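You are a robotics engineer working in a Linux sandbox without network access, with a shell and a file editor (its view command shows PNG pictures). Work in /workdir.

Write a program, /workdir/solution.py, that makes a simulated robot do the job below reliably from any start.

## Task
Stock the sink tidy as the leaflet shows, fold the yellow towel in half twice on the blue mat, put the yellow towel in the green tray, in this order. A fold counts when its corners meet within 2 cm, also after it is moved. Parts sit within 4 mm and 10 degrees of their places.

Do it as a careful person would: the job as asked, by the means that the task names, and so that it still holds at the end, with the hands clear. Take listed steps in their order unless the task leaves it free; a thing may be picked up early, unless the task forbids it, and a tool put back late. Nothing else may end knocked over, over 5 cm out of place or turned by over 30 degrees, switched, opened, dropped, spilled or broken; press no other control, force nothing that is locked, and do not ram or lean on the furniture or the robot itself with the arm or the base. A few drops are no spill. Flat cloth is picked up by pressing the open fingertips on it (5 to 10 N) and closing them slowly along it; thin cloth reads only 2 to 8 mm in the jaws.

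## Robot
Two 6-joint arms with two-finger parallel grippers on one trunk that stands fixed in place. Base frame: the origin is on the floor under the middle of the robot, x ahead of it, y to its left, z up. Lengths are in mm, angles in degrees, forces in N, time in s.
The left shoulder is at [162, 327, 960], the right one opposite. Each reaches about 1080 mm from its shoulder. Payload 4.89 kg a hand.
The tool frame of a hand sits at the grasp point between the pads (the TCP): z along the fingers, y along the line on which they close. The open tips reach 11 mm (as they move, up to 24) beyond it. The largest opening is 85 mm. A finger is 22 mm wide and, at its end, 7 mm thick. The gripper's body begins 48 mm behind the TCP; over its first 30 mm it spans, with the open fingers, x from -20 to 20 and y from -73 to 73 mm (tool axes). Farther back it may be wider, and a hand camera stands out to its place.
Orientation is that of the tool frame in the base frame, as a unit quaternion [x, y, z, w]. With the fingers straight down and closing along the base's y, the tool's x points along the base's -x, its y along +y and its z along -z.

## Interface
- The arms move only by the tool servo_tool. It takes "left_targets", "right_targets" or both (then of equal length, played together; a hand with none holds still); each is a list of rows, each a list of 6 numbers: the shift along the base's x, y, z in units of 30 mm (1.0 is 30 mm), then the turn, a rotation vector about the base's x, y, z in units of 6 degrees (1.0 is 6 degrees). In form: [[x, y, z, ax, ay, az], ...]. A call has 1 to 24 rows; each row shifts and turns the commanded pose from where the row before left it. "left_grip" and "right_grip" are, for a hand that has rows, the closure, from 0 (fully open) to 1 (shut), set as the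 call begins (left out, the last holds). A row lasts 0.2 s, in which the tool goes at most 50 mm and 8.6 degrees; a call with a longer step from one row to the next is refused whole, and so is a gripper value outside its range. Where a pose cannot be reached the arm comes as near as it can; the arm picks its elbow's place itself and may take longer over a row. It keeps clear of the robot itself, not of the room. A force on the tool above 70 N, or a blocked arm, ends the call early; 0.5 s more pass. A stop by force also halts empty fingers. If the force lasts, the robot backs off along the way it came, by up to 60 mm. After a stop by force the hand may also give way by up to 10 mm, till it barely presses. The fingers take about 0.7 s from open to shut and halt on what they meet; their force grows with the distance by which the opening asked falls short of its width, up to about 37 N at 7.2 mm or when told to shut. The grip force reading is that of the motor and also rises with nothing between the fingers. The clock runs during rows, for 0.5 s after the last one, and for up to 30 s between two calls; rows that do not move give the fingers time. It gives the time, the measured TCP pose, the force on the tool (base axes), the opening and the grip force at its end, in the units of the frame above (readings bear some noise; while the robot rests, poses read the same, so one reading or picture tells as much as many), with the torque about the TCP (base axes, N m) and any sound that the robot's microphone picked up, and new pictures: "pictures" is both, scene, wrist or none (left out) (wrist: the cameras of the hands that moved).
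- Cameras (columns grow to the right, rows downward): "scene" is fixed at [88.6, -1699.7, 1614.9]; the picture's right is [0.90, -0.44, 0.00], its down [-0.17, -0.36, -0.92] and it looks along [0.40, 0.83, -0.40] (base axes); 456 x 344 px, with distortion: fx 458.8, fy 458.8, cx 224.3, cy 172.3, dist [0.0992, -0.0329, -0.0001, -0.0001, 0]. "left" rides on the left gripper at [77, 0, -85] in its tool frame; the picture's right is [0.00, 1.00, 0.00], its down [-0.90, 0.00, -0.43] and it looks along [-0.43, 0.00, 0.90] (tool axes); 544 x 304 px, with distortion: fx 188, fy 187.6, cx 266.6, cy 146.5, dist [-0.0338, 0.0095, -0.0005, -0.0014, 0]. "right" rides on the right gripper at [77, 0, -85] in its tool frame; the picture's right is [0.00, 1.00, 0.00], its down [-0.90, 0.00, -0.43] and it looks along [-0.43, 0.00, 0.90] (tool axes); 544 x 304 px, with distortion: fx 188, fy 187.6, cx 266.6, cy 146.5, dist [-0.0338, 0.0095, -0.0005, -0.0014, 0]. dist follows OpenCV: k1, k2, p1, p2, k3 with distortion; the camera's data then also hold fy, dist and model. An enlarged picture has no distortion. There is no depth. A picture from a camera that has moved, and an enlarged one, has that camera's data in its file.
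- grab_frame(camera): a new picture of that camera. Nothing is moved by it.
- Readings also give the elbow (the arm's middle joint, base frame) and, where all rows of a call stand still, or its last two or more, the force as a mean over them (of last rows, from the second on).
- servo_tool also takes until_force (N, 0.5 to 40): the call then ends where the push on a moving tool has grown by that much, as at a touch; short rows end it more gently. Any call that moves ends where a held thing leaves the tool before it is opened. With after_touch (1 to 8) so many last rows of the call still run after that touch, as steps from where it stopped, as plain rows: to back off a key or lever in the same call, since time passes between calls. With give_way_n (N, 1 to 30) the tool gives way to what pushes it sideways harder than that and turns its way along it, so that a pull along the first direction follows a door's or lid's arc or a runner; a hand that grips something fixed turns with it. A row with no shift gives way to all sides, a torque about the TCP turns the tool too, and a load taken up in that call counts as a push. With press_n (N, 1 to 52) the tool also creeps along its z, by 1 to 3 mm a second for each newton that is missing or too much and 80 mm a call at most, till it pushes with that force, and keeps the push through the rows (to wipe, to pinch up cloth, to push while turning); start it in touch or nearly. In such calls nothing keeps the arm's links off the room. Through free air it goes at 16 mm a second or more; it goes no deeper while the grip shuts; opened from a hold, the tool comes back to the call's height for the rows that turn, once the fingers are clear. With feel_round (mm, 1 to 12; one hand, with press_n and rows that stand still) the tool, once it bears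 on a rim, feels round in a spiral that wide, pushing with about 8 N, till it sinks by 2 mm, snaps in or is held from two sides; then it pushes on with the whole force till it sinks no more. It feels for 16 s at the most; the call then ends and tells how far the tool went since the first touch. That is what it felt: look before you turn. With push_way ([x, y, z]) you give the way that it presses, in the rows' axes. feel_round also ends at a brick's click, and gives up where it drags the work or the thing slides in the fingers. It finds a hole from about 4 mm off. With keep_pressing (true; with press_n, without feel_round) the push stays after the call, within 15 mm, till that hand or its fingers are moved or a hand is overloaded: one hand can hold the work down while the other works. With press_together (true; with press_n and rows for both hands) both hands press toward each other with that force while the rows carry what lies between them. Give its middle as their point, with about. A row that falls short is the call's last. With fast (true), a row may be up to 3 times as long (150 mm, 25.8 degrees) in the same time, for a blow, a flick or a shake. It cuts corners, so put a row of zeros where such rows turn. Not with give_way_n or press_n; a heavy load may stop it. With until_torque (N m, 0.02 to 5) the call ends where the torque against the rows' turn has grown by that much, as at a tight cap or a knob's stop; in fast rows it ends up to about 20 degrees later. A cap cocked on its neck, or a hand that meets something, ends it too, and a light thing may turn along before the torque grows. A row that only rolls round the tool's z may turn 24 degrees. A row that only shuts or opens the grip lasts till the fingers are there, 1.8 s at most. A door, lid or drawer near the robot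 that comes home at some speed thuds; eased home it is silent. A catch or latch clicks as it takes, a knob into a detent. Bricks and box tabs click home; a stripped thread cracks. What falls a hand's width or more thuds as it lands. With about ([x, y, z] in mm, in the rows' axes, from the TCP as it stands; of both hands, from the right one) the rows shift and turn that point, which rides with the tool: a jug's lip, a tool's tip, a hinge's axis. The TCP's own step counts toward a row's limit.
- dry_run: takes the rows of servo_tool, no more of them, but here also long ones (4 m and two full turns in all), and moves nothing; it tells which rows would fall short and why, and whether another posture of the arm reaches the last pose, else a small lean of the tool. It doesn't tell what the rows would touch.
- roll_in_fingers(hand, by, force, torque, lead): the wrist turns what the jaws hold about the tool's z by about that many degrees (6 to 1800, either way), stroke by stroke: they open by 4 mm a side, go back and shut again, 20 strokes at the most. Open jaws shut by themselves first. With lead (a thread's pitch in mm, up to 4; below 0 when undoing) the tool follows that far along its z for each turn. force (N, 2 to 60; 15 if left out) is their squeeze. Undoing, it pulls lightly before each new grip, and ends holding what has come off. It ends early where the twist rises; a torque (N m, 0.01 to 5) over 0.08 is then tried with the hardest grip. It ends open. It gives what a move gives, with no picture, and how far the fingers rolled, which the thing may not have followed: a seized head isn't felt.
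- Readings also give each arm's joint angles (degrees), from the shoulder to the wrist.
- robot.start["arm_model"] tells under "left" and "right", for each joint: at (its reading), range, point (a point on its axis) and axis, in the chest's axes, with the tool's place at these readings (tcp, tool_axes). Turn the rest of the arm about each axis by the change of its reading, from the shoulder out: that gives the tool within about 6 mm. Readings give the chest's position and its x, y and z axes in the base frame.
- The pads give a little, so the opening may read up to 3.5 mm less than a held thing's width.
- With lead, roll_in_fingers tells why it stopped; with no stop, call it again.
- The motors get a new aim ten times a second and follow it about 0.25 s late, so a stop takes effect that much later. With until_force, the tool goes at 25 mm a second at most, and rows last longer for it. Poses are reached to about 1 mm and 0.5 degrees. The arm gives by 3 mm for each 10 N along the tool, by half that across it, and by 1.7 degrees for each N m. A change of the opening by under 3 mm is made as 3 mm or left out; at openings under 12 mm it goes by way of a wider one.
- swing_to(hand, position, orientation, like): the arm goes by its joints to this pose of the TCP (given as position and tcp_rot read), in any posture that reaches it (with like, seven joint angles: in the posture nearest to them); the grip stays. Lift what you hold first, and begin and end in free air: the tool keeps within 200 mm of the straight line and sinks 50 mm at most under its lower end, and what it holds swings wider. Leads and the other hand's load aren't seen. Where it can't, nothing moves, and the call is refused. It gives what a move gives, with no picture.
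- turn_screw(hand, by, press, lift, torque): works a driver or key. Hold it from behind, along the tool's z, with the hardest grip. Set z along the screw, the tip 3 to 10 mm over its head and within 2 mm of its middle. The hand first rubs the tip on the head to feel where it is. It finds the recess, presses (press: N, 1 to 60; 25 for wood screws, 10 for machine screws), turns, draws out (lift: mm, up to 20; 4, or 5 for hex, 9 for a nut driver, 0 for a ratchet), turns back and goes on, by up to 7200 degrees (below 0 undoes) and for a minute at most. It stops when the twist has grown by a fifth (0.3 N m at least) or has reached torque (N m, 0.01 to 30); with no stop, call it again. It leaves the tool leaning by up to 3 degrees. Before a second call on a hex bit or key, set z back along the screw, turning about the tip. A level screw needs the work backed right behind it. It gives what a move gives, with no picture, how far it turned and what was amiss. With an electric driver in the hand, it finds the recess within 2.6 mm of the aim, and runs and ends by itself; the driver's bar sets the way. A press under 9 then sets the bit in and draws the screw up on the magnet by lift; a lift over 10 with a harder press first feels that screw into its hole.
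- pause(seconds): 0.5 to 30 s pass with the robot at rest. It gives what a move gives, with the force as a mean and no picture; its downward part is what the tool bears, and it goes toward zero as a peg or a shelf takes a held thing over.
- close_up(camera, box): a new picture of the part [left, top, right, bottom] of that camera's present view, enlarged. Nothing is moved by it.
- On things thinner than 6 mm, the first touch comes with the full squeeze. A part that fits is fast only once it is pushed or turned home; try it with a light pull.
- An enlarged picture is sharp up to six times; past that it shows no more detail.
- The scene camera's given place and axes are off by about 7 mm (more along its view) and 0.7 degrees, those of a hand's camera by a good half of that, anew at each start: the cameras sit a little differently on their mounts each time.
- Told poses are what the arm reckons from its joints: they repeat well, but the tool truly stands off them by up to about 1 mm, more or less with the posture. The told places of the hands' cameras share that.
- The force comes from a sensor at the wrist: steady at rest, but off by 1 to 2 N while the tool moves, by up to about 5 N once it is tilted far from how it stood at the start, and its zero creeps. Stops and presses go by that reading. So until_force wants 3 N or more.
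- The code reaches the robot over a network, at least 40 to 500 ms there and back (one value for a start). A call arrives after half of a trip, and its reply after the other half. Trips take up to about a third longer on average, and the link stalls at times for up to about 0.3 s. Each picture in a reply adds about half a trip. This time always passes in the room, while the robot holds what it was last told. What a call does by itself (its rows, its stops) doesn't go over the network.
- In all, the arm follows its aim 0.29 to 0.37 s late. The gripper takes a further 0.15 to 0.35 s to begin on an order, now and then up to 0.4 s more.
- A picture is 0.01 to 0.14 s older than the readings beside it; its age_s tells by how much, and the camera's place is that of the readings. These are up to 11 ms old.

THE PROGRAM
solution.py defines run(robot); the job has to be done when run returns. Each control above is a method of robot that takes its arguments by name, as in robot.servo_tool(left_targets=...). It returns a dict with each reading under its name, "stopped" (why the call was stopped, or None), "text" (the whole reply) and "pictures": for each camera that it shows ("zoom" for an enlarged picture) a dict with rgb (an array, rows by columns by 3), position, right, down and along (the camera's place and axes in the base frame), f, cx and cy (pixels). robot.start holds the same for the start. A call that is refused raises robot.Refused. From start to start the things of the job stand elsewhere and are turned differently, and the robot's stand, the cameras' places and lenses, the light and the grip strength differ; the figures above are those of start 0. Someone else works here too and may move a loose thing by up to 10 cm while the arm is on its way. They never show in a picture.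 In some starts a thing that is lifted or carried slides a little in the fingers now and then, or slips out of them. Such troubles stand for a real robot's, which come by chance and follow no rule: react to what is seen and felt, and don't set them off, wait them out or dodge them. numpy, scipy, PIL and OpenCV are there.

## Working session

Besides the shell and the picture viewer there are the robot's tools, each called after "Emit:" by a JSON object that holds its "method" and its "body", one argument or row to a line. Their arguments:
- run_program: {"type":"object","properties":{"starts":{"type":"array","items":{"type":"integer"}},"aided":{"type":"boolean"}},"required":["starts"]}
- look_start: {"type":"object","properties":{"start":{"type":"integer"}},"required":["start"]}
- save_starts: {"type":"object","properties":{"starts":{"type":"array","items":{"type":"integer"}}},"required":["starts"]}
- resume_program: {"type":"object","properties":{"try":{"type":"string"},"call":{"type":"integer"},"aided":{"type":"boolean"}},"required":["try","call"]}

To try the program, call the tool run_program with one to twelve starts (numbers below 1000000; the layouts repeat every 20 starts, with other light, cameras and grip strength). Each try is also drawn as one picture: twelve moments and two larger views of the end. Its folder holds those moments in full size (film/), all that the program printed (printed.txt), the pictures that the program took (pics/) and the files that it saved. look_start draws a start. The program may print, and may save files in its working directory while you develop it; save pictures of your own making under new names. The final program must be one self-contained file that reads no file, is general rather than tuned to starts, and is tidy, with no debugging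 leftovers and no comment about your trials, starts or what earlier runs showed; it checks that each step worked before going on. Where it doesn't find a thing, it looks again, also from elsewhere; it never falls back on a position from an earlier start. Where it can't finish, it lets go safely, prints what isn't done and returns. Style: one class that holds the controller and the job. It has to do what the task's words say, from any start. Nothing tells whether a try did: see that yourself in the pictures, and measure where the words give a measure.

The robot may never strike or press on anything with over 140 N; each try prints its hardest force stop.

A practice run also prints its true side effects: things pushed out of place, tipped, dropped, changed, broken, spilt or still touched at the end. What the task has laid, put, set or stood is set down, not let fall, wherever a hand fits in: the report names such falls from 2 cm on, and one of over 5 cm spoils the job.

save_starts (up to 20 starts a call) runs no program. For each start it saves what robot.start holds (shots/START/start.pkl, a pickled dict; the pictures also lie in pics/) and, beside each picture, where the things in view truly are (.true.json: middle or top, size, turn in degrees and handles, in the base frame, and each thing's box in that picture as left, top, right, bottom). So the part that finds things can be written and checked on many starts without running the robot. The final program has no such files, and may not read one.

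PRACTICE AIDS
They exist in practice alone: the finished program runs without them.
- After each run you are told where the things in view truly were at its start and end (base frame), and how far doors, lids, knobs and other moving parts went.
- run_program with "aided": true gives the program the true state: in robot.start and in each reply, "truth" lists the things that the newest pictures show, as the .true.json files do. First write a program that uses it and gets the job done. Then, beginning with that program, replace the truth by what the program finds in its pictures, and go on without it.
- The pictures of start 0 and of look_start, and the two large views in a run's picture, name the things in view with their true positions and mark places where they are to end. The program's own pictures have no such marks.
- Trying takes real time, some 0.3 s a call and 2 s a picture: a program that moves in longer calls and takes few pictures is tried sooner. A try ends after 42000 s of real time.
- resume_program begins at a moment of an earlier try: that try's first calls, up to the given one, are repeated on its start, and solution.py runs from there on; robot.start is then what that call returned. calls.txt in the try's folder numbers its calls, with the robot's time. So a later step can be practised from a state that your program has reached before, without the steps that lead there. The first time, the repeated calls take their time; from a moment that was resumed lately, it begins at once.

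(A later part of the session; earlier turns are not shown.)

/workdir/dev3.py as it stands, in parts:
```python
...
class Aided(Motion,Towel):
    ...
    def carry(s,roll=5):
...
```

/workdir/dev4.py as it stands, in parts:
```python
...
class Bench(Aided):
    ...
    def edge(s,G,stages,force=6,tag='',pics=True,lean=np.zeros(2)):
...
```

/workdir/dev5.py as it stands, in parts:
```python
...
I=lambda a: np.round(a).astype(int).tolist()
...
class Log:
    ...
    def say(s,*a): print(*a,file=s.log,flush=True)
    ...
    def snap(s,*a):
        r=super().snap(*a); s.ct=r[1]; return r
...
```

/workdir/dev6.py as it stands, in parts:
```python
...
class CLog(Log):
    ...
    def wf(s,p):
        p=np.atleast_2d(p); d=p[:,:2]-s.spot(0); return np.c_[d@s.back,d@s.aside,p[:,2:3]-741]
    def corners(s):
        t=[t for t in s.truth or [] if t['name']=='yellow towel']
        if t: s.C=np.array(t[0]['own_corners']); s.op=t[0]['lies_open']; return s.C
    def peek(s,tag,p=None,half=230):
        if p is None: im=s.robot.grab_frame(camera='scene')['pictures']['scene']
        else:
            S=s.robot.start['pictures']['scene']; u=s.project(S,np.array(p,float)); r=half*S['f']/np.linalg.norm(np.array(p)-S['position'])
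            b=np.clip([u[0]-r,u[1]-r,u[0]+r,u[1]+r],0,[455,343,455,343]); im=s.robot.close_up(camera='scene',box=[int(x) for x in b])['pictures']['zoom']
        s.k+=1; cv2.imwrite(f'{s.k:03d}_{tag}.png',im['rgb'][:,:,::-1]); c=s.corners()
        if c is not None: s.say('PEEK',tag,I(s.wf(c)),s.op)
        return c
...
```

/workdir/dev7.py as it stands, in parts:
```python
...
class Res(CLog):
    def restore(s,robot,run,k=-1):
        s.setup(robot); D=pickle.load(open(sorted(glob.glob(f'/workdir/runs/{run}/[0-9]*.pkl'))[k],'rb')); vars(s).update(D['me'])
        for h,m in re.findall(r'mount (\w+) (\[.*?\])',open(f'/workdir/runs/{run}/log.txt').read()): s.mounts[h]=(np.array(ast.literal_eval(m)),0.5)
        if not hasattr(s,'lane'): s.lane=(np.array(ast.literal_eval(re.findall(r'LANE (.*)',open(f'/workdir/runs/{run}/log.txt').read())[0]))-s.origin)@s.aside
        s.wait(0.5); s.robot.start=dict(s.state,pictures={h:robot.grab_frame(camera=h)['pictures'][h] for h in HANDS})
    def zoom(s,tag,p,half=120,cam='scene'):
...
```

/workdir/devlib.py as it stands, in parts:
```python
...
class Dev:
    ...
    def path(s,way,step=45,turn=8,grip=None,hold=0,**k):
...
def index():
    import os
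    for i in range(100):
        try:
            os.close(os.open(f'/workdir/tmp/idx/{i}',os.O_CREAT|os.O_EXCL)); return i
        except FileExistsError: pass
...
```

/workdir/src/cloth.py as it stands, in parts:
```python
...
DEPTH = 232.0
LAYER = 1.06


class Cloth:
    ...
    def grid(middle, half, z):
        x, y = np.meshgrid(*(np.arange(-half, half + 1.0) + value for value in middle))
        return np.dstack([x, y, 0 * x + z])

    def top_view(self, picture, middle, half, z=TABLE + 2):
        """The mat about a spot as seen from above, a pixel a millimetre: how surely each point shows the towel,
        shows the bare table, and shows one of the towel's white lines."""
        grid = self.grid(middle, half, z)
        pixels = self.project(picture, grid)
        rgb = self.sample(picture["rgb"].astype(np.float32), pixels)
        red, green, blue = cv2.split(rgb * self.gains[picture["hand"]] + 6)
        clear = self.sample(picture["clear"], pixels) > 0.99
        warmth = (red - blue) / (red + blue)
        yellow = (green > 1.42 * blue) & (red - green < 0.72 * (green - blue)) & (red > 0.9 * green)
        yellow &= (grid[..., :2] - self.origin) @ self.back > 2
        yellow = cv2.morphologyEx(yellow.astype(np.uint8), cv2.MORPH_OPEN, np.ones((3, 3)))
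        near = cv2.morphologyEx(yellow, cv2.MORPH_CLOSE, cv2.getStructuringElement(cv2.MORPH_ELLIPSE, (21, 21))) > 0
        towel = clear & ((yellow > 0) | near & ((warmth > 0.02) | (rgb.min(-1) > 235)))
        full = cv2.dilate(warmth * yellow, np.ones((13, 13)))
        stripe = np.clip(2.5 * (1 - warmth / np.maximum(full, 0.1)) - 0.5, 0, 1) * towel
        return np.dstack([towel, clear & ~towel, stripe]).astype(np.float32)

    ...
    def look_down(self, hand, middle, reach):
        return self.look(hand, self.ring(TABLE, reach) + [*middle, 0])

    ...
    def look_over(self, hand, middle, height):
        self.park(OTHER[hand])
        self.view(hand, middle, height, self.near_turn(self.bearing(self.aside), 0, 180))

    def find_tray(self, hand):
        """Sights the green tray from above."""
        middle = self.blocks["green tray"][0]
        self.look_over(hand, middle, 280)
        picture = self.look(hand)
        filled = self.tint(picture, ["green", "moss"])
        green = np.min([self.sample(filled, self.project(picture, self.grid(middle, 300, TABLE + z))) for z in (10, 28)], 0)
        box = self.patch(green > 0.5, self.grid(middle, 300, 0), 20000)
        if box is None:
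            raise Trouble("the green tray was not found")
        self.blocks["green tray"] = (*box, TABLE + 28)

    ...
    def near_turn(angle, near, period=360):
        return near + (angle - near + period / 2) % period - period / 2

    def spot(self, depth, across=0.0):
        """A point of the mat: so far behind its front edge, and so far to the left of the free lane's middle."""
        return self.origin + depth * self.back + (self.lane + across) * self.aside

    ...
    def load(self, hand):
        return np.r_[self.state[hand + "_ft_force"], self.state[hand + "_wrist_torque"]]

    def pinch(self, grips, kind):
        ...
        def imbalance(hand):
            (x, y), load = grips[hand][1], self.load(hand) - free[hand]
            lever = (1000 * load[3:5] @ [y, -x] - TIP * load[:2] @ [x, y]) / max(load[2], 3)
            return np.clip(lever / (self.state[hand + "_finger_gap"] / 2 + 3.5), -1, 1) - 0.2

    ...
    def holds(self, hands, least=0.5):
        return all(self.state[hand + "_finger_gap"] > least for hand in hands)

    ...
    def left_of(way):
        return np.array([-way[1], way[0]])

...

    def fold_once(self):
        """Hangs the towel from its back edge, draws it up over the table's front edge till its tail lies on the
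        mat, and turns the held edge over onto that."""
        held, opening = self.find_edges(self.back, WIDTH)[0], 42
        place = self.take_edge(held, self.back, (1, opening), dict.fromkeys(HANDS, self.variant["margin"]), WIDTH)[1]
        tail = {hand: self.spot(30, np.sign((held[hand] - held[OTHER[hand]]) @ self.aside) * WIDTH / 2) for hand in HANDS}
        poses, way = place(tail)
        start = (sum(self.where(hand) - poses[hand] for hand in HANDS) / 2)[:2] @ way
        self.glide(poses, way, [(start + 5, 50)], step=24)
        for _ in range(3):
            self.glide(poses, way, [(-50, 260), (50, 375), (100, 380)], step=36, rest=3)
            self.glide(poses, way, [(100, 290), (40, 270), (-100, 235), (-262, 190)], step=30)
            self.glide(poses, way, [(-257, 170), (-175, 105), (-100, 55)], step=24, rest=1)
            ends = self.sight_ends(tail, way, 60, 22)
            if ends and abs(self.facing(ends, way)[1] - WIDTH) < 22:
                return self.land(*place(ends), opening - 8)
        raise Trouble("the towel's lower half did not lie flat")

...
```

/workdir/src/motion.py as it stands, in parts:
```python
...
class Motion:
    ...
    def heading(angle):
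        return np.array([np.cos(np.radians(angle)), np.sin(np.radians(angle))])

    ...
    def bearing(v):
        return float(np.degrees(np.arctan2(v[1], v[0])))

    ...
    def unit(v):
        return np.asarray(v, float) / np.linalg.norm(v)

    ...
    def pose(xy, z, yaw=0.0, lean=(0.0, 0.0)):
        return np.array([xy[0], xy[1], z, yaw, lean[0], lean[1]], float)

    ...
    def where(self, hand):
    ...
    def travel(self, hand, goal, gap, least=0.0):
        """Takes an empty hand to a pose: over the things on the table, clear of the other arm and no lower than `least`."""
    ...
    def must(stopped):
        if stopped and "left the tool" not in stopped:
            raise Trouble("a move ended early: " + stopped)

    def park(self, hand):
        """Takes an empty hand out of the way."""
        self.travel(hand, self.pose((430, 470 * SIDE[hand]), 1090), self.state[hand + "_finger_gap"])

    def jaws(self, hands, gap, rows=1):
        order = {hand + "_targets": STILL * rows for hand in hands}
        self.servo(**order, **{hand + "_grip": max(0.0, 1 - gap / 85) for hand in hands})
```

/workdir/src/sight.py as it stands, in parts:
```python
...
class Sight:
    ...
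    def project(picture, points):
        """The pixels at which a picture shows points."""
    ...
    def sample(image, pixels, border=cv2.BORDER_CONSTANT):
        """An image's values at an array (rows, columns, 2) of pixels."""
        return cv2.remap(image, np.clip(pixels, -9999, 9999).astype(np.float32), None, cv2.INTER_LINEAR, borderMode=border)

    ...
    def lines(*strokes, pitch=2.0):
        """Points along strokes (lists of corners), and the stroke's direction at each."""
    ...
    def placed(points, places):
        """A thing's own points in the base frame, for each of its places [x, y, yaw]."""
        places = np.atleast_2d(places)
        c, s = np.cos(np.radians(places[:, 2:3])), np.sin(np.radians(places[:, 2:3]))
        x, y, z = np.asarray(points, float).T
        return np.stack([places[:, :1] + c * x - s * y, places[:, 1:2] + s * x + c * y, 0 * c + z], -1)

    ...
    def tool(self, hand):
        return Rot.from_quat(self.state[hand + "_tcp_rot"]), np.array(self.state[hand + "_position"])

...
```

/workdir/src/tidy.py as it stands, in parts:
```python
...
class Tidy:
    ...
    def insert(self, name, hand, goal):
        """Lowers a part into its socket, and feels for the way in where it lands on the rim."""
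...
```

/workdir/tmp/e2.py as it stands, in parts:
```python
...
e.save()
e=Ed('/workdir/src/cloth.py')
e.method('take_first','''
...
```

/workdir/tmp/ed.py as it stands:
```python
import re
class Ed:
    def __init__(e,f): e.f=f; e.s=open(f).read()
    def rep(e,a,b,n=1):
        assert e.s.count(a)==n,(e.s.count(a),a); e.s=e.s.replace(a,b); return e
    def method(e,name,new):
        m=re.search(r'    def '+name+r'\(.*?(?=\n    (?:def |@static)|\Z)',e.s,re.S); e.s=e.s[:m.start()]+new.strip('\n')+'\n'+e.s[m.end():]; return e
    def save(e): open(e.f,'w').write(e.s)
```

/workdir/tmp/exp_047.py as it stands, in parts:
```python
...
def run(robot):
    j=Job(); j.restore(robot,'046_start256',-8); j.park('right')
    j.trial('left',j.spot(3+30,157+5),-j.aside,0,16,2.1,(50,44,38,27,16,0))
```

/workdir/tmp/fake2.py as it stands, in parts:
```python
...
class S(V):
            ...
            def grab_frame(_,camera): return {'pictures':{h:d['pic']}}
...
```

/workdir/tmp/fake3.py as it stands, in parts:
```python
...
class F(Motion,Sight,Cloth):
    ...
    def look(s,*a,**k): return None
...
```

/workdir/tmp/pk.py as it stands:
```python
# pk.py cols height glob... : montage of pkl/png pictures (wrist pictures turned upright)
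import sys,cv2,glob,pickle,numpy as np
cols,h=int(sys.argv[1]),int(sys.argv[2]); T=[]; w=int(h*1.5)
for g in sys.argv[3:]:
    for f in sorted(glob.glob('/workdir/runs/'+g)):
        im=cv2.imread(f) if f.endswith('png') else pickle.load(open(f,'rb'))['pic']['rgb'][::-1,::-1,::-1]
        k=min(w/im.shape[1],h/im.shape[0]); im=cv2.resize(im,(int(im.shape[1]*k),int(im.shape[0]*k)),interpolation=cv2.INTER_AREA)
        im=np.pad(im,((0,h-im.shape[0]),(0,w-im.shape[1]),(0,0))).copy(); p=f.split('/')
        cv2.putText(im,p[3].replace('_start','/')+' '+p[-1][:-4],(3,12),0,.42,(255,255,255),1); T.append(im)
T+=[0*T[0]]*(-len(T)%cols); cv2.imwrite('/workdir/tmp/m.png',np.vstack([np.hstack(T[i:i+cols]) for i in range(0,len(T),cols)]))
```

View /workdir/tmp/m.png

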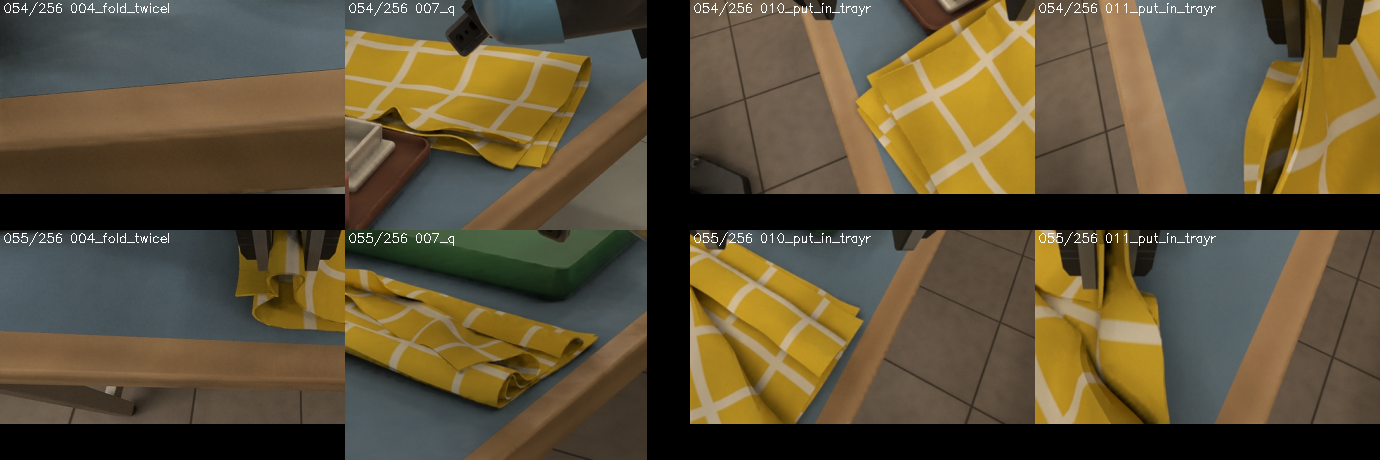

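```bash
cd /workdir
cat > /tmp/edge.py <<'P'
import sys; sys.path[:0]=['/workdir','/workdir/src']
from cloth import *
import glob,pickle
class F(Motion,Sight,Cloth): pass
s=F(); T=[]
for d in sorted(glob.glob('/workdir/runs/046_start*'))+sorted(glob.glob('/workdir/runs/036_start*')):
    fs=sorted(glob.glob(d+'/*spread_out*.pkl'))
    if not fs: continue
    D=pickle.load(open(fs[0],'rb')); vars(s).update(D['me']); p=D['pic']
    n,e=np.meshgrid(np.arange(-70,30,.5),np.arange(-120,120,2.))
    P=np.dstack([s.origin+n[...,None]*s.back+(e[...,None]+s.lane)*s.aside,0*n+739.5])
    im=s.sample(p['rgb'].astype(np.float32),s.project(p,P)); pr=np.median(im,0); w=(pr[:,0]-pr[:,2])/(pr[:,0]+pr[:,2]+1)
    g=np.convolve(w,[1,1,1,0,-1,-1,-1],'same'); l=np.convolve(np.log(pr.sum(1)+1),[1,1,1,0,-1,-1,-1],'same')
    mat=[t for t in D['truth'] or [] if t['name']=='blue mat']
    print(d[-3:],np.round(s.back,3),np.round(s.origin),'cam n',round((p['position'][:2]-s.origin)@s.back),'mat edge',n[0,10+g[10:-10].argmin()],'table edge',n[0,10+l[10:120].argmax()],mat and (mat[0]['top'],mat[0].get('size')))
    T.append(cv2.resize(im,(100,120)))
cv2.imwrite('/workdir/tmp/m.png',np.hstack(T[:14])[:,:,::-1])
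P
python3 /tmp/edge.py; ls runs | tr '\n' ' ' | cut -c1-100; ls shots | head -30 | tr '\n' ' '
```

```text
240 [1.    0.005] [ 626. -165.] cam n 124 mat edge -6.0 table edge -24.5 ([860.0, -165.0, 740.0], [970.0, 480.0])
241 [ 1. -0.] [ 624. -164.] cam n 152 mat edge -4.5 table edge -23.0 ([860.0, -165.0, 740.0], [970.0, 480.0])
242 [1.    0.006] [ 617. -166.] cam n 157 mat edge -18.5 table edge -19.0 ([860.0, -165.0, 740.0], [970.0, 480.0])
244 [ 1. -0.] [ 624. -214.] cam n 132 mat edge -7.0 table edge -46.0 ([860.0, -215.0, 740.0], [970.0, 480.0])
245 [ 1.   -0.01] [ 620. -262.] cam n 86 mat edge -0.5 table edge -19.5 ([860.0, -265.0, 740.0], [970.0, 480.0])
247 [ 1.    -0.009] [ 619. -169.] cam n 125 mat edge 2.5 table edge -16.0 ([860.0, -165.0, 740.0], [970.0, 480.0])
248 [ 1. -0.] [ 624. -168.] cam n 127 mat edge -4.5 table edge -23.0 ([860.0, -165.0, 740.0], [970.0, 480.0])
249 [ 1. -0.] [ 624. -118.] cam n 151 mat edge -5.0 table edge -23.5 ([860.0, -115.0, 740.0], [970.0, 480.0])
250 [ 1. -0.] [ 624. -216.] cam n 132 mat edge -5.5 table edge -45.0 ([860.0, -215.0, 740.0], [970.0, 480.0])
252 [1.    0.026] [ 607. -117.] cam n 156 mat edge 14.5 table edge -19.0 ([860.0, -115.0, 740.0], [970.0, 480.0])
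254 [ 1. -0.] [620. -64.] cam n 152 mat edge -1.5 table edge -20.5 ([860.0, -65.0, 740.0], [970.0, 480.0])
256 [1.    0.005] [ 622. -267.] cam n 113 mat edge -1.0 table edge -51.0 ([860.0, -265.0, 740.0], [970.0, 480.0])
200 [1.    0.004] [ 622. -165.] cam n 131 mat edge 0.5 table edge -18.0 ([860.0, -165.0, 740.0], [970.0, 480.0])
201 [ 1. -0.] [ 624. -166.] cam n 149 mat edge -4.5 table edge -23.0 ([860.0, -165.0, 740.0], [970.0, 480.0])
202 [ 1. -0.] [ 620. -166.] cam n 152 mat edge 1.5 table edge -17.0 ([860.0, -165.0, 740.0], [970.0, 480.0])
203 [-0.004  1.   ] [ 721. -230.] cam n 199 mat edge -3.0 table edge -21.5 ([715.0, 10.0, 740.0], [970.0, 480.0])
204 [1.   0.01] [ 624. -216.] cam n 127 mat edge -3.5 table edge -44.0 ([860.0, -215.0, 740.0], [970.0, 480.0])
205 [ 1. -0.] [ 620. -264.] cam n 110 mat edge 2.5 table edge -16.0 []
207 [ 1. -0.] [ 624. -164.] cam n 157 mat edge -6.5 table edge -25.0 ([860.0, -165.0, 740.0], [970.0, 480.0])
209 [1.   0.01] [ 621. -116.] cam n 150 mat edge -2.0 table edge -20.5 ([860.0, -115.0, 740.0], [970.0, 480.0])
211 [ 1. -0.] [ 624. -166.] cam n 131 mat edge -3.5 table edge -22.0 ([860.0, -165.0, 740.0], [970.0, 480.0])
215 [ 1. -0.] [620. -64.] cam n 177 mat edge 0.0 table edge -18.5 ([860.0, -65.0, 740.0], [970.0, 480.0])
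216 [ 1. -0.] [ 624. -268.] cam n 111 mat edge -5.0 table edge -54.5 ([860.0, -265.0, 740.0], [970.0, 480.0])
218 [0. 1.] [ 720. -228.] cam n 200 mat edge -3.0 table edge -21.5 ([715.0, 10.0, 740.0], [970.0, 480.0])
002_start17 003_start17 004_start17 005_start17 006_start18 006_start3 006_start6 007_start23 007_st
0 1 10 11 12 13 14 15 16 17 18 19 2 3 4 5 6 7 8 9 [ WARN:0@0.830] global loadsave.cpp:1063 imwrite_ Unsupported depth image for selected encoder is fallbacked to CV_8U.
```

```bash
cd /workdir; cp src/cloth.py tmp/cloth_M2.py; cat > /tmp/e3.py <<'P'
import sys; sys.path.insert(0,'/workdir/tmp')
from ed import Ed
e=Ed('/workdir/src/cloth.py')
e.rep("LAYER = 1.06\n","LAYER = 1.06\nBRINK = -18.5\n")
e.rep('''        yellow &= (grid[..., :2] - self.origin) @ self.back > 2
''','''        yellow &= ((grid[..., :2] - self.origin) @ self.back > 2) | (green > 1.8 * blue)
''')
e.rep('''    def find_tray(self, hand):''','''    def find_brink(self, picture):
        """Sights the front edges of the mat and the table closely."""
        def put(points, tries):
            return self.placed(points, np.c_[self.spot(0) + tries[:, :1] * self.back, self.bearing(self.back) + tries[:, 1]])

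        outline = self.lines(*[[(depth, -170, TABLE), (depth, 170, TABLE)] for depth in (0, BRINK)], pitch=4)
        (shift, turn), _ = self.snap(picture, outline, put, np.zeros(2), (18, 2))
        front, self.back = self.spot(shift), self.heading(self.bearing(self.back) + turn)
        self.aside = self.left_of(self.back)
        self.origin = front - self.lane * self.aside

    def depth(self, point):
        return (point[:2] - self.origin) @ self.back

    def find_tray(self, hand):''')
e.rep('''    def fold_once(self):''','''    def shove(self, points, shift, gap):
        """Slides the folded towel: the fingers of {hand: point} push at those points of its closed edge."""
        way = self.unit(shift)
        poses = self.fit({hand: (self.pose(point - 21 * way, TABLE + 4 - gap ** 2 / 560, self.near_turn(self.bearing(way), 0, 180)), way)
                          for hand, point in points.items()}, gap, True)
        for hand, q in poses.items():
            self.travel(hand, q + [0, 0, 40, 0, 0, 0], gap, TABLE + 70)
        self.must(self.move({hand: [q + [0, 0, 12, 0, 0, 0], q] for hand, q in poses.items()}, step=16))
        self.must(self.move({hand: [q + [*(shift + 10 * way), 0, 0, 0, 0]] for hand, q in poses.items()}, step=9, rest=1))
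        self.must(self.move({hand: [q + [*shift, 5, 0, 0, 0], q + [*shift, 70, 0, 0, 0]] for hand, q in poses.items()}, step=24))

    def scoop(self, hand, point, inward, yaw):
        """Takes all layers of a corner that juts out over the table's edge by their faces: the lower finger comes
        up under a point of it, then the jaws shut. Returns whether they hold cloth."""
        (cos, sin), gap = self.heading(52), 56
        goal = self.pose(point + inward * (gap / 2 * cos + 5.6 * sin), TABLE - 1 + gap / 2 * sin - 5.6 * cos, yaw, 52 * inward)
        away = -36 * inward - 8 * self.back
        self.travel(hand, goal + [*away, 50, 0, 0, 0], gap, TABLE + 70)
        self.must(self.move({hand: [goal + [*away, -10, 0, 0, 0], goal + [*away, -28, 0, 0, 0], goal + [0, 0, -28, 0, 0, 0]]}, step=14))
        self.must(self.move({hand: [goal]}, step=10, rest=1))
        self.jaws([hand], 0, rows=3)
        return self.holds([hand], 1.0)

    def fold_once(self):''')
e.save()
e=Ed('/workdir/dev6.py'); e.rep("S=s.robot.start['pictures']['scene'];","S=s.robot.start['pictures'].get('scene') or s.robot.grab_frame(camera='scene')['pictures']['scene'];").save()
P
python3 /tmp/e3.py; rm -f tmp/idx/*; cat > solution.py <<'P'
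import sys; sys.path.insert(0,'/workdir')
from dev7 import *
class Job(Res,Motion,Sight,Tidy,Cloth):
    def shot(s,tag,h):
        rot,tcp=s.tool(h); z=Sight.look(s,h,rot.apply([(45,70,50),(45,-70,50),(0,60,-15),(0,-60,-15)])+tcp)
        s.k+=1; cv2.imwrite(f'{s.k:03d}_{tag}.png',z['rgb'][::-1,::-1,::-1]); print(tag,I(s.wf(s.corners())),s.state[h+'_finger_gap'],I(s.wf(s.where(h))))
    def move(s,ways,**k):
        r=super().move(ways,**k)
        if sys._getframe(1).f_code.co_name=='scoop': s.shot('scoop',next(iter(ways)))
        return r
def run(robot):
    j=Job(); j.restore(robot,'046_start256',-8); k=index()
    try:
        j.look_over('right',j.spot(120),260); j.find_brink(j.look_down('right',j.spot(0),200)); print(j.spot(0),j.back)
        if k==0: j.shove({'left':j.spot(210,95),'right':j.spot(210,-85)},-54*j.back,50)
        else: j.shove({'right':j.spot(210,115)},-50*j.back+16*j.aside,0)
        j.zoom('pushed',[*j.spot(60,0),745],230); j.look_over('right',j.spot(60),240); j.zoom('top',[*j.spot(70),741],200,'right')
        c=j.corners(); corner=(c[0,:2]+c[3,:2])/2; inward=j.heading(j.bearing(-j.aside)+25)
        p=corner-22*j.aside; p+=j.back*(BRINK-15-j.depth(p)); j.park('right')
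        print(j.scoop('left',p,inward,j.near_turn(j.bearing(inward)+90,0,180))); j.shot('shut','left')
        j.move({'left':[j.where('left')+[*(-20*j.aside),35,0,0,0]]},step=20); j.shot('up','left')
    except Exception as e:
        j.say('FAIL',traceback.format_exc()[-900:]); print('FAIL',repr(e)[:90]); j.peek('fail')
P
```

```text
(no output)
```

Emit:
{"method": "resume_program", "body": {
  "try": "046_start256",
  "call": 66,
  "aided": true
}}

```text
start 256: the program ran to its end; ended at 112 s after 8 calls; force stops 0; side effects: none; picture: runs/056_start256/film.png
truly, at the start (base frame, mm): white sink tidy middle [842.0, 25.0, 762.0], turned -79.0 degrees; small dish soap bottle middle [950.0, 138.0, 808.0], turned -79.0 degrees; wooden palm brush middle [873.0, 124.0, 775.0], turned 101.0 degrees; black sink stopper middle [801.0, 110.0, 760.0], turned 101.0 degrees; blue scouring block middle [740.0, 99.0, 765.0], turned -79.0 degrees; pink soap bar middle [686.0, 89.0, 764.0], turned -79.0 degrees; yellow towel middle [837.0, -277.0, 760.0], its own corners [[784.0, -205.0, 743.0], [948.0, -194.0, 742.0], [913.0, -283.0, 767.0], [742.0, -361.0, 741.0]], 25% lying open; linen tray top [815.0, -530.0, 744.0], turned -87.0 degrees
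truly, at the end (base frame, mm): white sink tidy middle [842.0, 25.0, 762.0], turned -79.0 degrees; small dish soap bottle middle [950.0, 138.0, 808.0], turned -79.0 degrees; wooden palm brush middle [873.0, 124.0, 775.0], turned 101.0 degrees; black sink stopper middle [801.0, 110.0, 760.0], turned 101.0 degrees; blue scouring block middle [740.0, 99.0, 765.0], turned -79.0 degrees; pink soap bar middle [686.0, 89.0, 764.0], turned -79.0 degrees; yellow towel middle [725.0, -218.0, 742.0], its own corners [[623.0, -75.0, 741.0], [631.0, -370.0, 744.0], [624.0, -362.0, 748.0], [626.0, -69.0, 741.0]], 53% lying open; blue mat top [860.0, -265.0, 740.0], turned -90.0 degrees; linen tray top [815.0, -530.0, 744.0], turned -87.0 degrees; small brown tray middle [832.0, 74.0, 746.0], turned -79.0 degrees; sink tidy leaflet middle [1141.0, -25.0, 873.0], turned -93.0 degrees; brown pizza box left lid wing middle [958.0, -1.0, 471.0], turned to 0.0 degrees (shut 90.0, open 0.0); green tray middle [815.0, -530.0, 754.0], turned -87.0 degrees
truly, parts that move: brown pizza box left lid wing turns from 90 (shut) to 0 (open) degrees: 0 at the start, 0 to 0 on the way, 0 at the end
[ 618.6 -226.9] [ 1. -0.]
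FAIL Trouble('a move ended early: fell short')
```

Emit:
{"method": "resume_program", "body": {
  "try": "046_start256",
  "call": 66,
  "aided": true
}}

```text
start 256: the program ran to its end; ended at 136 s after 25 calls; force stops 0; side effects: kit towel is still touched; picture: runs/057_start256/film.png
truly, at the start (base frame, mm): white sink tidy middle [842.0, 25.0, 762.0], turned -79.0 degrees; small dish soap bottle middle [950.0, 138.0, 808.0], turned -79.0 degrees; wooden palm brush middle [873.0, 124.0, 775.0], turned 101.0 degrees; black sink stopper middle [801.0, 110.0, 760.0], turned 101.0 degrees; blue scouring block middle [740.0, 99.0, 765.0], turned -79.0 degrees; pink soap bar middle [686.0, 89.0, 764.0], turned -79.0 degrees; yellow towel middle [837.0, -277.0, 760.0], its own corners [[784.0, -205.0, 743.0], [948.0, -194.0, 742.0], [913.0, -283.0, 767.0], [742.0, -361.0, 741.0]], 25% lying open; linen tray top [815.0, -530.0, 744.0], turned -87.0 degrees
truly, at the end (base frame, mm): white sink tidy middle [842.0, 25.0, 762.0], turned -79.0 degrees; small dish soap bottle middle [950.0, 138.0, 808.0], turned -79.0 degrees; wooden palm brush middle [873.0, 124.0, 775.0], turned 101.0 degrees; black sink stopper middle [801.0, 110.0, 760.0], turned 101.0 degrees; blue scouring block middle [740.0, 99.0, 765.0], turned -79.0 degrees; pink soap bar middle [686.0, 89.0, 764.0], turned -79.0 degrees; yellow towel middle [704.0, -220.0, 747.0], its own corners [[598.0, -123.0, 812.0], [643.0, -384.0, 746.0], [636.0, -378.0, 751.0], [602.0, -113.0, 815.0]], 49% lying open; blue mat top [860.0, -265.0, 740.0], turned -90.0 degrees; linen tray top [815.0, -530.0, 744.0], turned -87.0 degrees; small brown tray middle [832.0, 74.0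, 746.0], turned -79.0 degrees
truly, parts that move: brown pizza box left lid wing turns from 90 (shut) to 0 (open) degrees: 0 at the start, 0 to 0 on the way, 0 at the end; brown pizza box lid turns from 90 (shut) to 0 (open) degrees: 0 at the start, 0 to 0 on the way, 0 at the end; brown pizza box lid flap turns from 90 (shut) to 0 (open) degrees: 0 at the start, 0 to 0 on the way, 0 at the end
[ 618.6 -226.9] [ 1. -0.]
pushed [[-34, 134, -1], [22, -152, 4], [15, -145, 8], [-32, 140, -2]] 115.5 10
top [[-34, 134, -1], [22, -152, 4], [15, -145, 8], [-32, 140, -2]] 120.4 13
scoop [[-34, 134, -1], [22, -152, 4], [15, -145, 8], [-32, 140, -2]] 56.2 [[-24, 95, -12]]
scoop [[-32, 133, 12], [22, -152, 4], [15, -145, 8], [-31, 141, 13]] 56.2 [[-24, 95, 17]]
True
shut [[-21, 124, 35], [22, -152, 4], [15, -145, 8], [-17, 134, 38]] 2.5 [[-24, 95, 17]]
up [[-21, 104, 71], [25, -157, 5], [18, -151, 10], [-17, 114, 74]] 2.5 [[-25, 75, 52]]
```

```bash
cd /workdir; python3 tmp/pk.py 4 230 '056*/0*.png' '057*/0*.png'; grep -h "   !\|FAIL" runs/05[67]*/log.txt | cut -c1-300
```

```text
   ! 112.2  ['left hand out of reach, approached as far as the arm can: row 18 (row 18: the arm would meet the other arm; short by 40.0 mm and 0.0 degrees)']
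FAIL Traceback (most recent call last):
```

View /workdir/tmp/m.png

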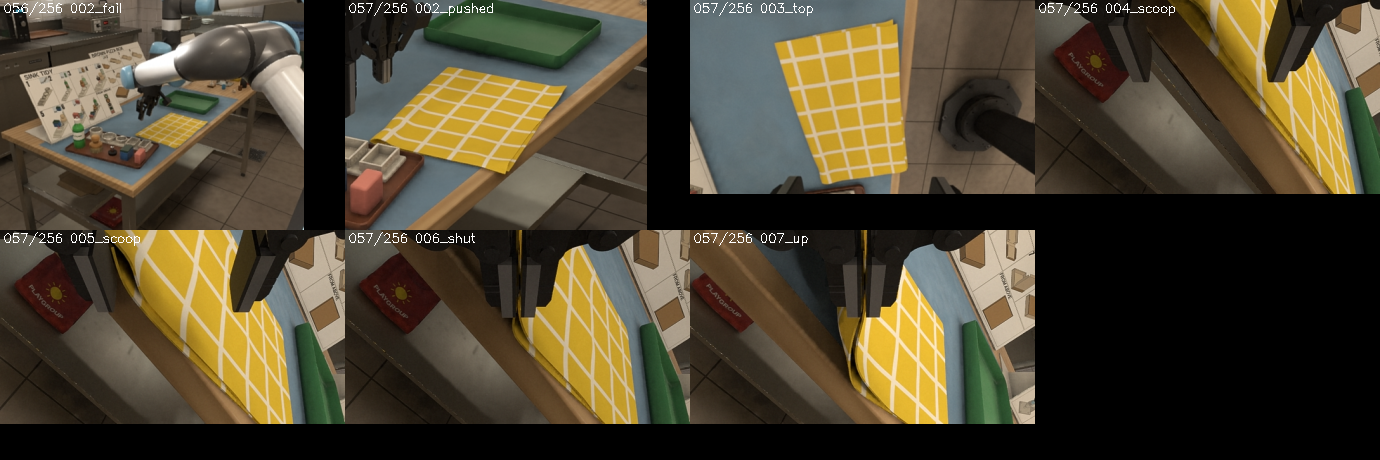

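```bash
cd /workdir; ls; wc -l src/*.py dev*.py; cat src/motion.py
```

```text
__pycache__
bench.py
dev2.py
dev3.py
dev4.py
dev5.py
dev6.py
dev7.py
devlib.py
mont.py
pics
runs
shots
solution.py
src
start0
tmp
   568 src/cloth.py
   223 src/motion.py
   322 src/sight.py
   177 src/tidy.py
    74 src/towel.py
    49 dev2.py
   130 dev3.py
   140 dev4.py
    68 dev5.py
    68 dev6.py
    19 dev7.py
    99 devlib.py
  1937 total
import numpy as np
from scipy.spatial.transform import Rotation as Rot

HANDS = ("left", "right")
SIDE = {"left": 1, "right": -1}
OTHER = {"left": "right", "right": "left"}
TABLE = 740.0
TIP = 24.0
DOWN = Rot.from_quat([0, 1, 0, 0])
STILL = [[0.0] * 6]
UP = np.array([0.0, 0.0, 1.0])


class Trouble(Exception):
    """A step did not go as planned."""


class Motion:
    # A pose is [x, y, z, yaw, lean x, lean y]: the place of the shut fingertips, the turn of the hand about
    # the vertical, and the angles by which the fingers point away from straight down.

    @staticmethod
    def heading(angle):
        return np.array([np.cos(np.radians(angle)), np.sin(np.radians(angle))])

    @staticmethod
    def bearing(v):
        return float(np.degrees(np.arctan2(v[1], v[0])))

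    @staticmethod
    def unit(v):
        return np.asarray(v, float) / np.linalg.norm(v)

    @staticmethod
    def pose(xy, z, yaw=0.0, lean=(0.0, 0.0)):
        return np.array([xy[0], xy[1], z, yaw, lean[0], lean[1]], float)

    @staticmethod
    def rotation(q):
        q = np.asarray(q)
        zero = np.zeros_like(q[..., 3])
        lean = Rot.from_rotvec(np.stack([q[..., 5], -q[..., 4], zero], -1), degrees=True)
        return lean * Rot.from_rotvec(np.stack([zero, zero, q[..., 3]], -1), degrees=True) * DOWN

    def where(self, hand):
        rot = Rot.from_quat(self.state[hand + "_tcp_rot"])
        z = rot.apply(UP)
        lean = z[:2] / max(1e-9, np.hypot(*z[:2])) * np.degrees(np.arccos(np.clip(-z[2], -1, 1)))
        yaw = (self.rotation([0, 0, 0, 0, *lean]) * DOWN.inv()).inv() * rot * DOWN.inv()
        joints = self.state[hand + "_joint angles"]
        rough = (joints[6] - joints[0]) * SIDE[hand]
        yaw = rough + (yaw.as_rotvec(degrees=True)[2] - rough + 180) % 360 - 180
        return np.r_[self.state[hand + "_position"] + TIP * z, yaw, lean]

    def arm(self, hand, poses, gap):
        """Balls (centres, radii) that cover the arm at each pose, and how far it is from full stretch."""
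        poses = np.atleast_2d(poses)
        axes = self.rotation(poses).as_matrix()
        z, side = axes[:, :, 2], SIDE[hand]
        tcp = poses[:, :3] - TIP * z
        base = np.array([60.0, 420.0 * side, 960.0])
        wrist = tcp - 242 * z
        reach = np.maximum(np.hypot(*(wrist - base)[:, :2].T), 140)
        turn = np.arctan2(*(wrist - base)[:, 1::-1].T) + side * np.arcsin(134 / reach)
        ahead = np.c_[np.cos(turn), np.sin(turn), 0 * turn]
        across = np.cross(UP, ahead)
        inward = -side * across
        link = np.cross(z, across)
        link /= np.linalg.norm(link, axis=1)[:, None]
        joint = wrist - 100 * link - 134 * inward
        span = np.linalg.norm(joint - base, axis=1)
        along = (joint - base) / span[:, None]
        short = np.clip(span, 60, 816)
        part = (425 ** 2 - 392 ** 2 + short ** 2) / (2 * short)
        elbow = base + along * part[:, None] + np.cross(along, across) * np.sqrt(np.maximum(425 ** 2 - part ** 2, 0))[:, None]
        half = gap / 2
        body = [(0, s * y, back, r) for s in (1, -1) for y, back, r in
                ((half + 5, 5, 12), (half + 9, -20, 14), (half * 0.55 + 28, -52, 21), (32, -80, 21))]
        body += [(0, 0, -85, 34), (0, 0, -120, 40), (0, 0, -160, 42), (0, 0, -200, 42), (0, 0, -242, 44),
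                 (0, 0, -265, 42), (77, 0, -95, 27), (50, 0, -115, 22)]
        body = np.array(body, float)
        balls = [tcp[:, None] + np.einsum("nij,kj->nki", axes, body[:, :3])]
        radii = list(body[:, 3])
        for start, end, count, radius in ((wrist - 120 * link, wrist - 40 * link, 3, 43),
                                          (joint - 15 * inward, joint + 90 * inward, 3, 43),
                                          (joint, elbow, 9, 44), (elbow, elbow + 140 * inward, 3, 62),
                                          (elbow + 138 * inward, base + 138 * inward, 7, 56)):
            balls.append(start[:, None] + (end - start)[:, None] * np.linspace(0, 1, count)[:, None])
            radii += [radius] * count
        twist = np.abs(poses[:, 3] - np.degrees(turn))
        return np.concatenate(balls, 1), np.array(radii), np.minimum(817 - span, 3 * (175 - twist))

    def room(self, hand, poses, gap):
        """The least distance, at each pose, of the arm from the room's things, and from the end of its reach."""
        balls, radii, slack = self.arm(hand, poses, gap)
        balls, radii = balls[:, :-10], radii[:-10]
        free = (balls[:, :, 2] - radii - TABLE)[:, [2, 3, *range(6, len(radii))]].min(1)
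        return np.minimum(free, (self.distance(balls) - radii).min(1)), slack

    def distance(self, points):
        """How far points are from the things on the table."""
        least = np.full(points.shape[:-1], 999.0)
        for centre, angle, size, top in self.blocks.values():
            c, s = self.heading(angle)
            d = points[..., :2] - centre
            out = np.stack([np.abs(d @ [c, s]) - size[0] / 2, np.abs(d @ [-s, c]) - size[1] / 2, points[..., 2] - top], -1)
            least = np.minimum(least, np.linalg.norm(np.maximum(out, 0), axis=-1) + np.minimum(out.max(-1), 0))
        return least

    def apart(self, left, right, gap):
        """The least distance between the arms for each pair of poses."""
        a, radii, _ = self.arm("left", left, gap)
        b = self.arm("right", right, gap)[0]
        square = (a * a).sum(-1)[:, :, None] + (b * b).sum(-1)[:, None] - 2 * a @ b.transpose(0, 2, 1)
        return (np.sqrt(np.maximum(square, 0)) - radii[:, None] - radii).min((1, 2))

    def servo(self, **order):
        self.state.update(self.robot.servo_tool(**order))
        return self.state

    def spread(self, ways, step, turn=8.2):
        """The poses, row by row, that lead the hands through their waypoints together."""
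        rows = {hand: [self.where(hand)] for hand in ways}
        for goals in zip(*ways.values()):
            count = 1.0
            for hand, goal in zip(ways, goals):
                fine = np.linspace(rows[hand][-1], goal, 9)
                rots = self.rotation(fine)
                shifts = np.linalg.norm(np.diff(fine[:, :3] - TIP * rots.apply(UP), axis=0), axis=1)
                angles = np.degrees((rots[1:] * rots[:-1].inv()).magnitude())
                count = max(count, 8 * shifts.max() / step, 8 * angles.max() / turn)
            count = int(np.ceil(count))
            for hand, goal in zip(ways, goals):
                rows[hand] += list(np.linspace(rows[hand][-1], goal, count + 1)[1:])
        return {hand: np.array(poses) for hand, poses in rows.items()}

    def move(self, ways, step=46, gap=None, rest=0, **options):
        """Leads each hand through its waypoints. Returns why the move was stopped, or None. It goes on where the
        robot only takes something to have left the fingers: the opening tells that better."""
        plan = self.spread(ways, step)
        while True:
            count = len(plan[next(iter(ways))]) - 1
            size = int(np.ceil((count + rest) / np.ceil((count + rest) / 24)))
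            order = {} if gap is None else {hand + "_grip": max(0.0, 1 - gap / 85) for hand in ways}
            for hand, poses in plan.items():
                rots = self.rotation(poses)
                shifts = np.diff(poses[:, :3] - TIP * rots.apply(UP), axis=0) / 30
                turns = (rots[1:] * rots[:-1].inv()).as_rotvec(degrees=True) / 6
                order[hand + "_targets"] = (np.c_[shifts, turns].tolist() + STILL * rest)[:size]
            stopped = self.servo(**order, **options)["stopped"]
            if stopped and "left the tool" in stopped:
                row = np.argmin(sum(np.linalg.norm(poses[:size + 1] - self.where(hand), axis=1) for hand, poses in plan.items()))
                plan = self.spread({hand: poses[min(row + 1, count):] for hand, poses in plan.items()}, step + 1)
            elif stopped:
                return stopped
            elif size < count:
                plan = {hand: poses[size:] for hand, poses in plan.items()}
            else:
                return "fell short" if max(np.linalg.norm((self.where(hand) - ways[hand][-1])[:3]) for hand in ways) > 15 else None

    def options(self, hand, q, way=None, gap=0.0, flip=False):
        """The best poses, with their costs, that lean a pose along `way` or turn it by half turns till it is in
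        reach and clear."""
        outward = self.unit(q[:2] - [60, 420 * SIDE[hand]])
        way = outward if way is None else way
        lean, turn = (a.ravel() for a in np.meshgrid(np.arange(-36.0, 64, 4), np.arange(-360, 361, 180) if flip else 0))
        poses = q + np.c_[np.zeros((len(lean), 3)), turn, np.outer(lean, way)]
        free, slack = self.room(hand, poses, gap)
        cost = np.abs(lean) + 4 * np.maximum(0, 13 - slack) + 4 * np.maximum(0, 14 - free)
        cost += flip * (np.abs(poses[:, 3]) + np.abs(poses[:, 3] - self.where(hand)[3])) / 30
        poses[:, :2] -= np.outer(np.clip(6 - slack, 0, 40), outward)
        best = np.argsort(cost)[:12 + 12 * flip]
        return poses[best], cost[best]

    def fit(self, wishes, gap=0.0, flip=False):
        """For {hand: (pose, way to lean)}: the best poses that also keep the arms apart."""
        (left, first), (right, second) = (self.options(hand, *wishes[hand], gap, flip) if hand in wishes else
                                          (self.where(hand)[None], np.zeros(1)) for hand in HANDS)
        i, j = np.indices((len(left), len(right))).reshape(2, -1)
        k = np.argmin(first[i] + second[j] + 2 * np.maximum(0, [[10], [22]] - self.apart(left[i], right[j], gap)).sum(0))
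        return {hand: q for hand, q in zip(HANDS, (left[i[k]], right[j[k]])) if hand in wishes}

    def follow(self, wishes, **options):
        """Moves through a list of wishes as fit takes them."""
        steps = [self.fit(wish, options.get("gap") or 0.0) for wish in wishes]
        return self.move({hand: [step[hand] for step in steps] for hand in steps[0]}, **options)

    def travel(self, hand, goal, gap, least=0.0):
        """Takes an empty hand to a pose: over the things on the table, clear of the other arm and no lower than `least`."""
        now, other = self.where(hand), self.where(OTHER[hand])
        home = self.unit([60, 420 * SIDE[hand]] - (now + goal)[:2] / 2)
        bow = np.outer([0, 0.8, 1, 0.8, 0], [*home, 0, 0, 0, 0])
        plans = []
        for rise, wide in sorted(np.ndindex(10, 3), key=sum):
            z = max(least, min(now[2], goal[2])) + 35 * rise
            for ends in ([max(z, now[2]), max(z, goal[2])], [z, z]):
                over = np.linspace(np.r_[now[:2], ends[0], now[3:]], np.r_[goal[:2], ends[1], goal[3:]], 5) + 90 * wide * bow
                over = [q if slack > 8 else self.options(hand, q, None, gap)[0][0] for q, slack in zip(over, self.arm(hand, over, gap)[2])]
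                way = np.array([now, *over, goal])
                poses = np.linspace(way[:-1], way[1:], 6, axis=1).reshape(-1, 6)
                free, slack = self.room(hand, poses[6:-6], gap)
                pair = (poses, other[None]) if hand == "left" else (other[None], poses)
                fault = max(0, 12 - free.min()) + max(0, 10 - self.apart(*pair, gap)[1:-1].min()) + max(0, 2 - slack.min())
                plans.append((40 * fault + np.linalg.norm(np.diff(way[:, :3], axis=0), axis=1).sum(), way))
            if min(cost for cost, _ in plans) < np.abs(goal - now)[:3].sum() + 70 * (rise + wide):
                break
        way = min(plans, key=lambda plan: plan[0])[1]
        bends = np.abs(np.diff(way, 2, axis=0)).max(1) > 1e-6
        way = [q for q, before, bend in zip(way[1:], way, [*bends, True]) if bend and np.abs(q - before).max() > 1]
        self.must(self.move({hand: way or [goal]}, gap=gap, rest=1))

    @staticmethod
    def must(stopped):
        if stopped and "left the tool" not in stopped:
            raise Trouble("a move ended early: " + stopped)

    def park(self, hand):
        """Takes an empty hand out of the way."""
        self.travel(hand, self.pose((430, 470 * SIDE[hand]), 1090), self.state[hand + "_finger_gap"])

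    def jaws(self, hands, gap, rows=1):
        order = {hand + "_targets": STILL * rows for hand in hands}
        self.servo(**order, **{hand + "_grip": max(0.0, 1 - gap / 85) for hand in hands})
```

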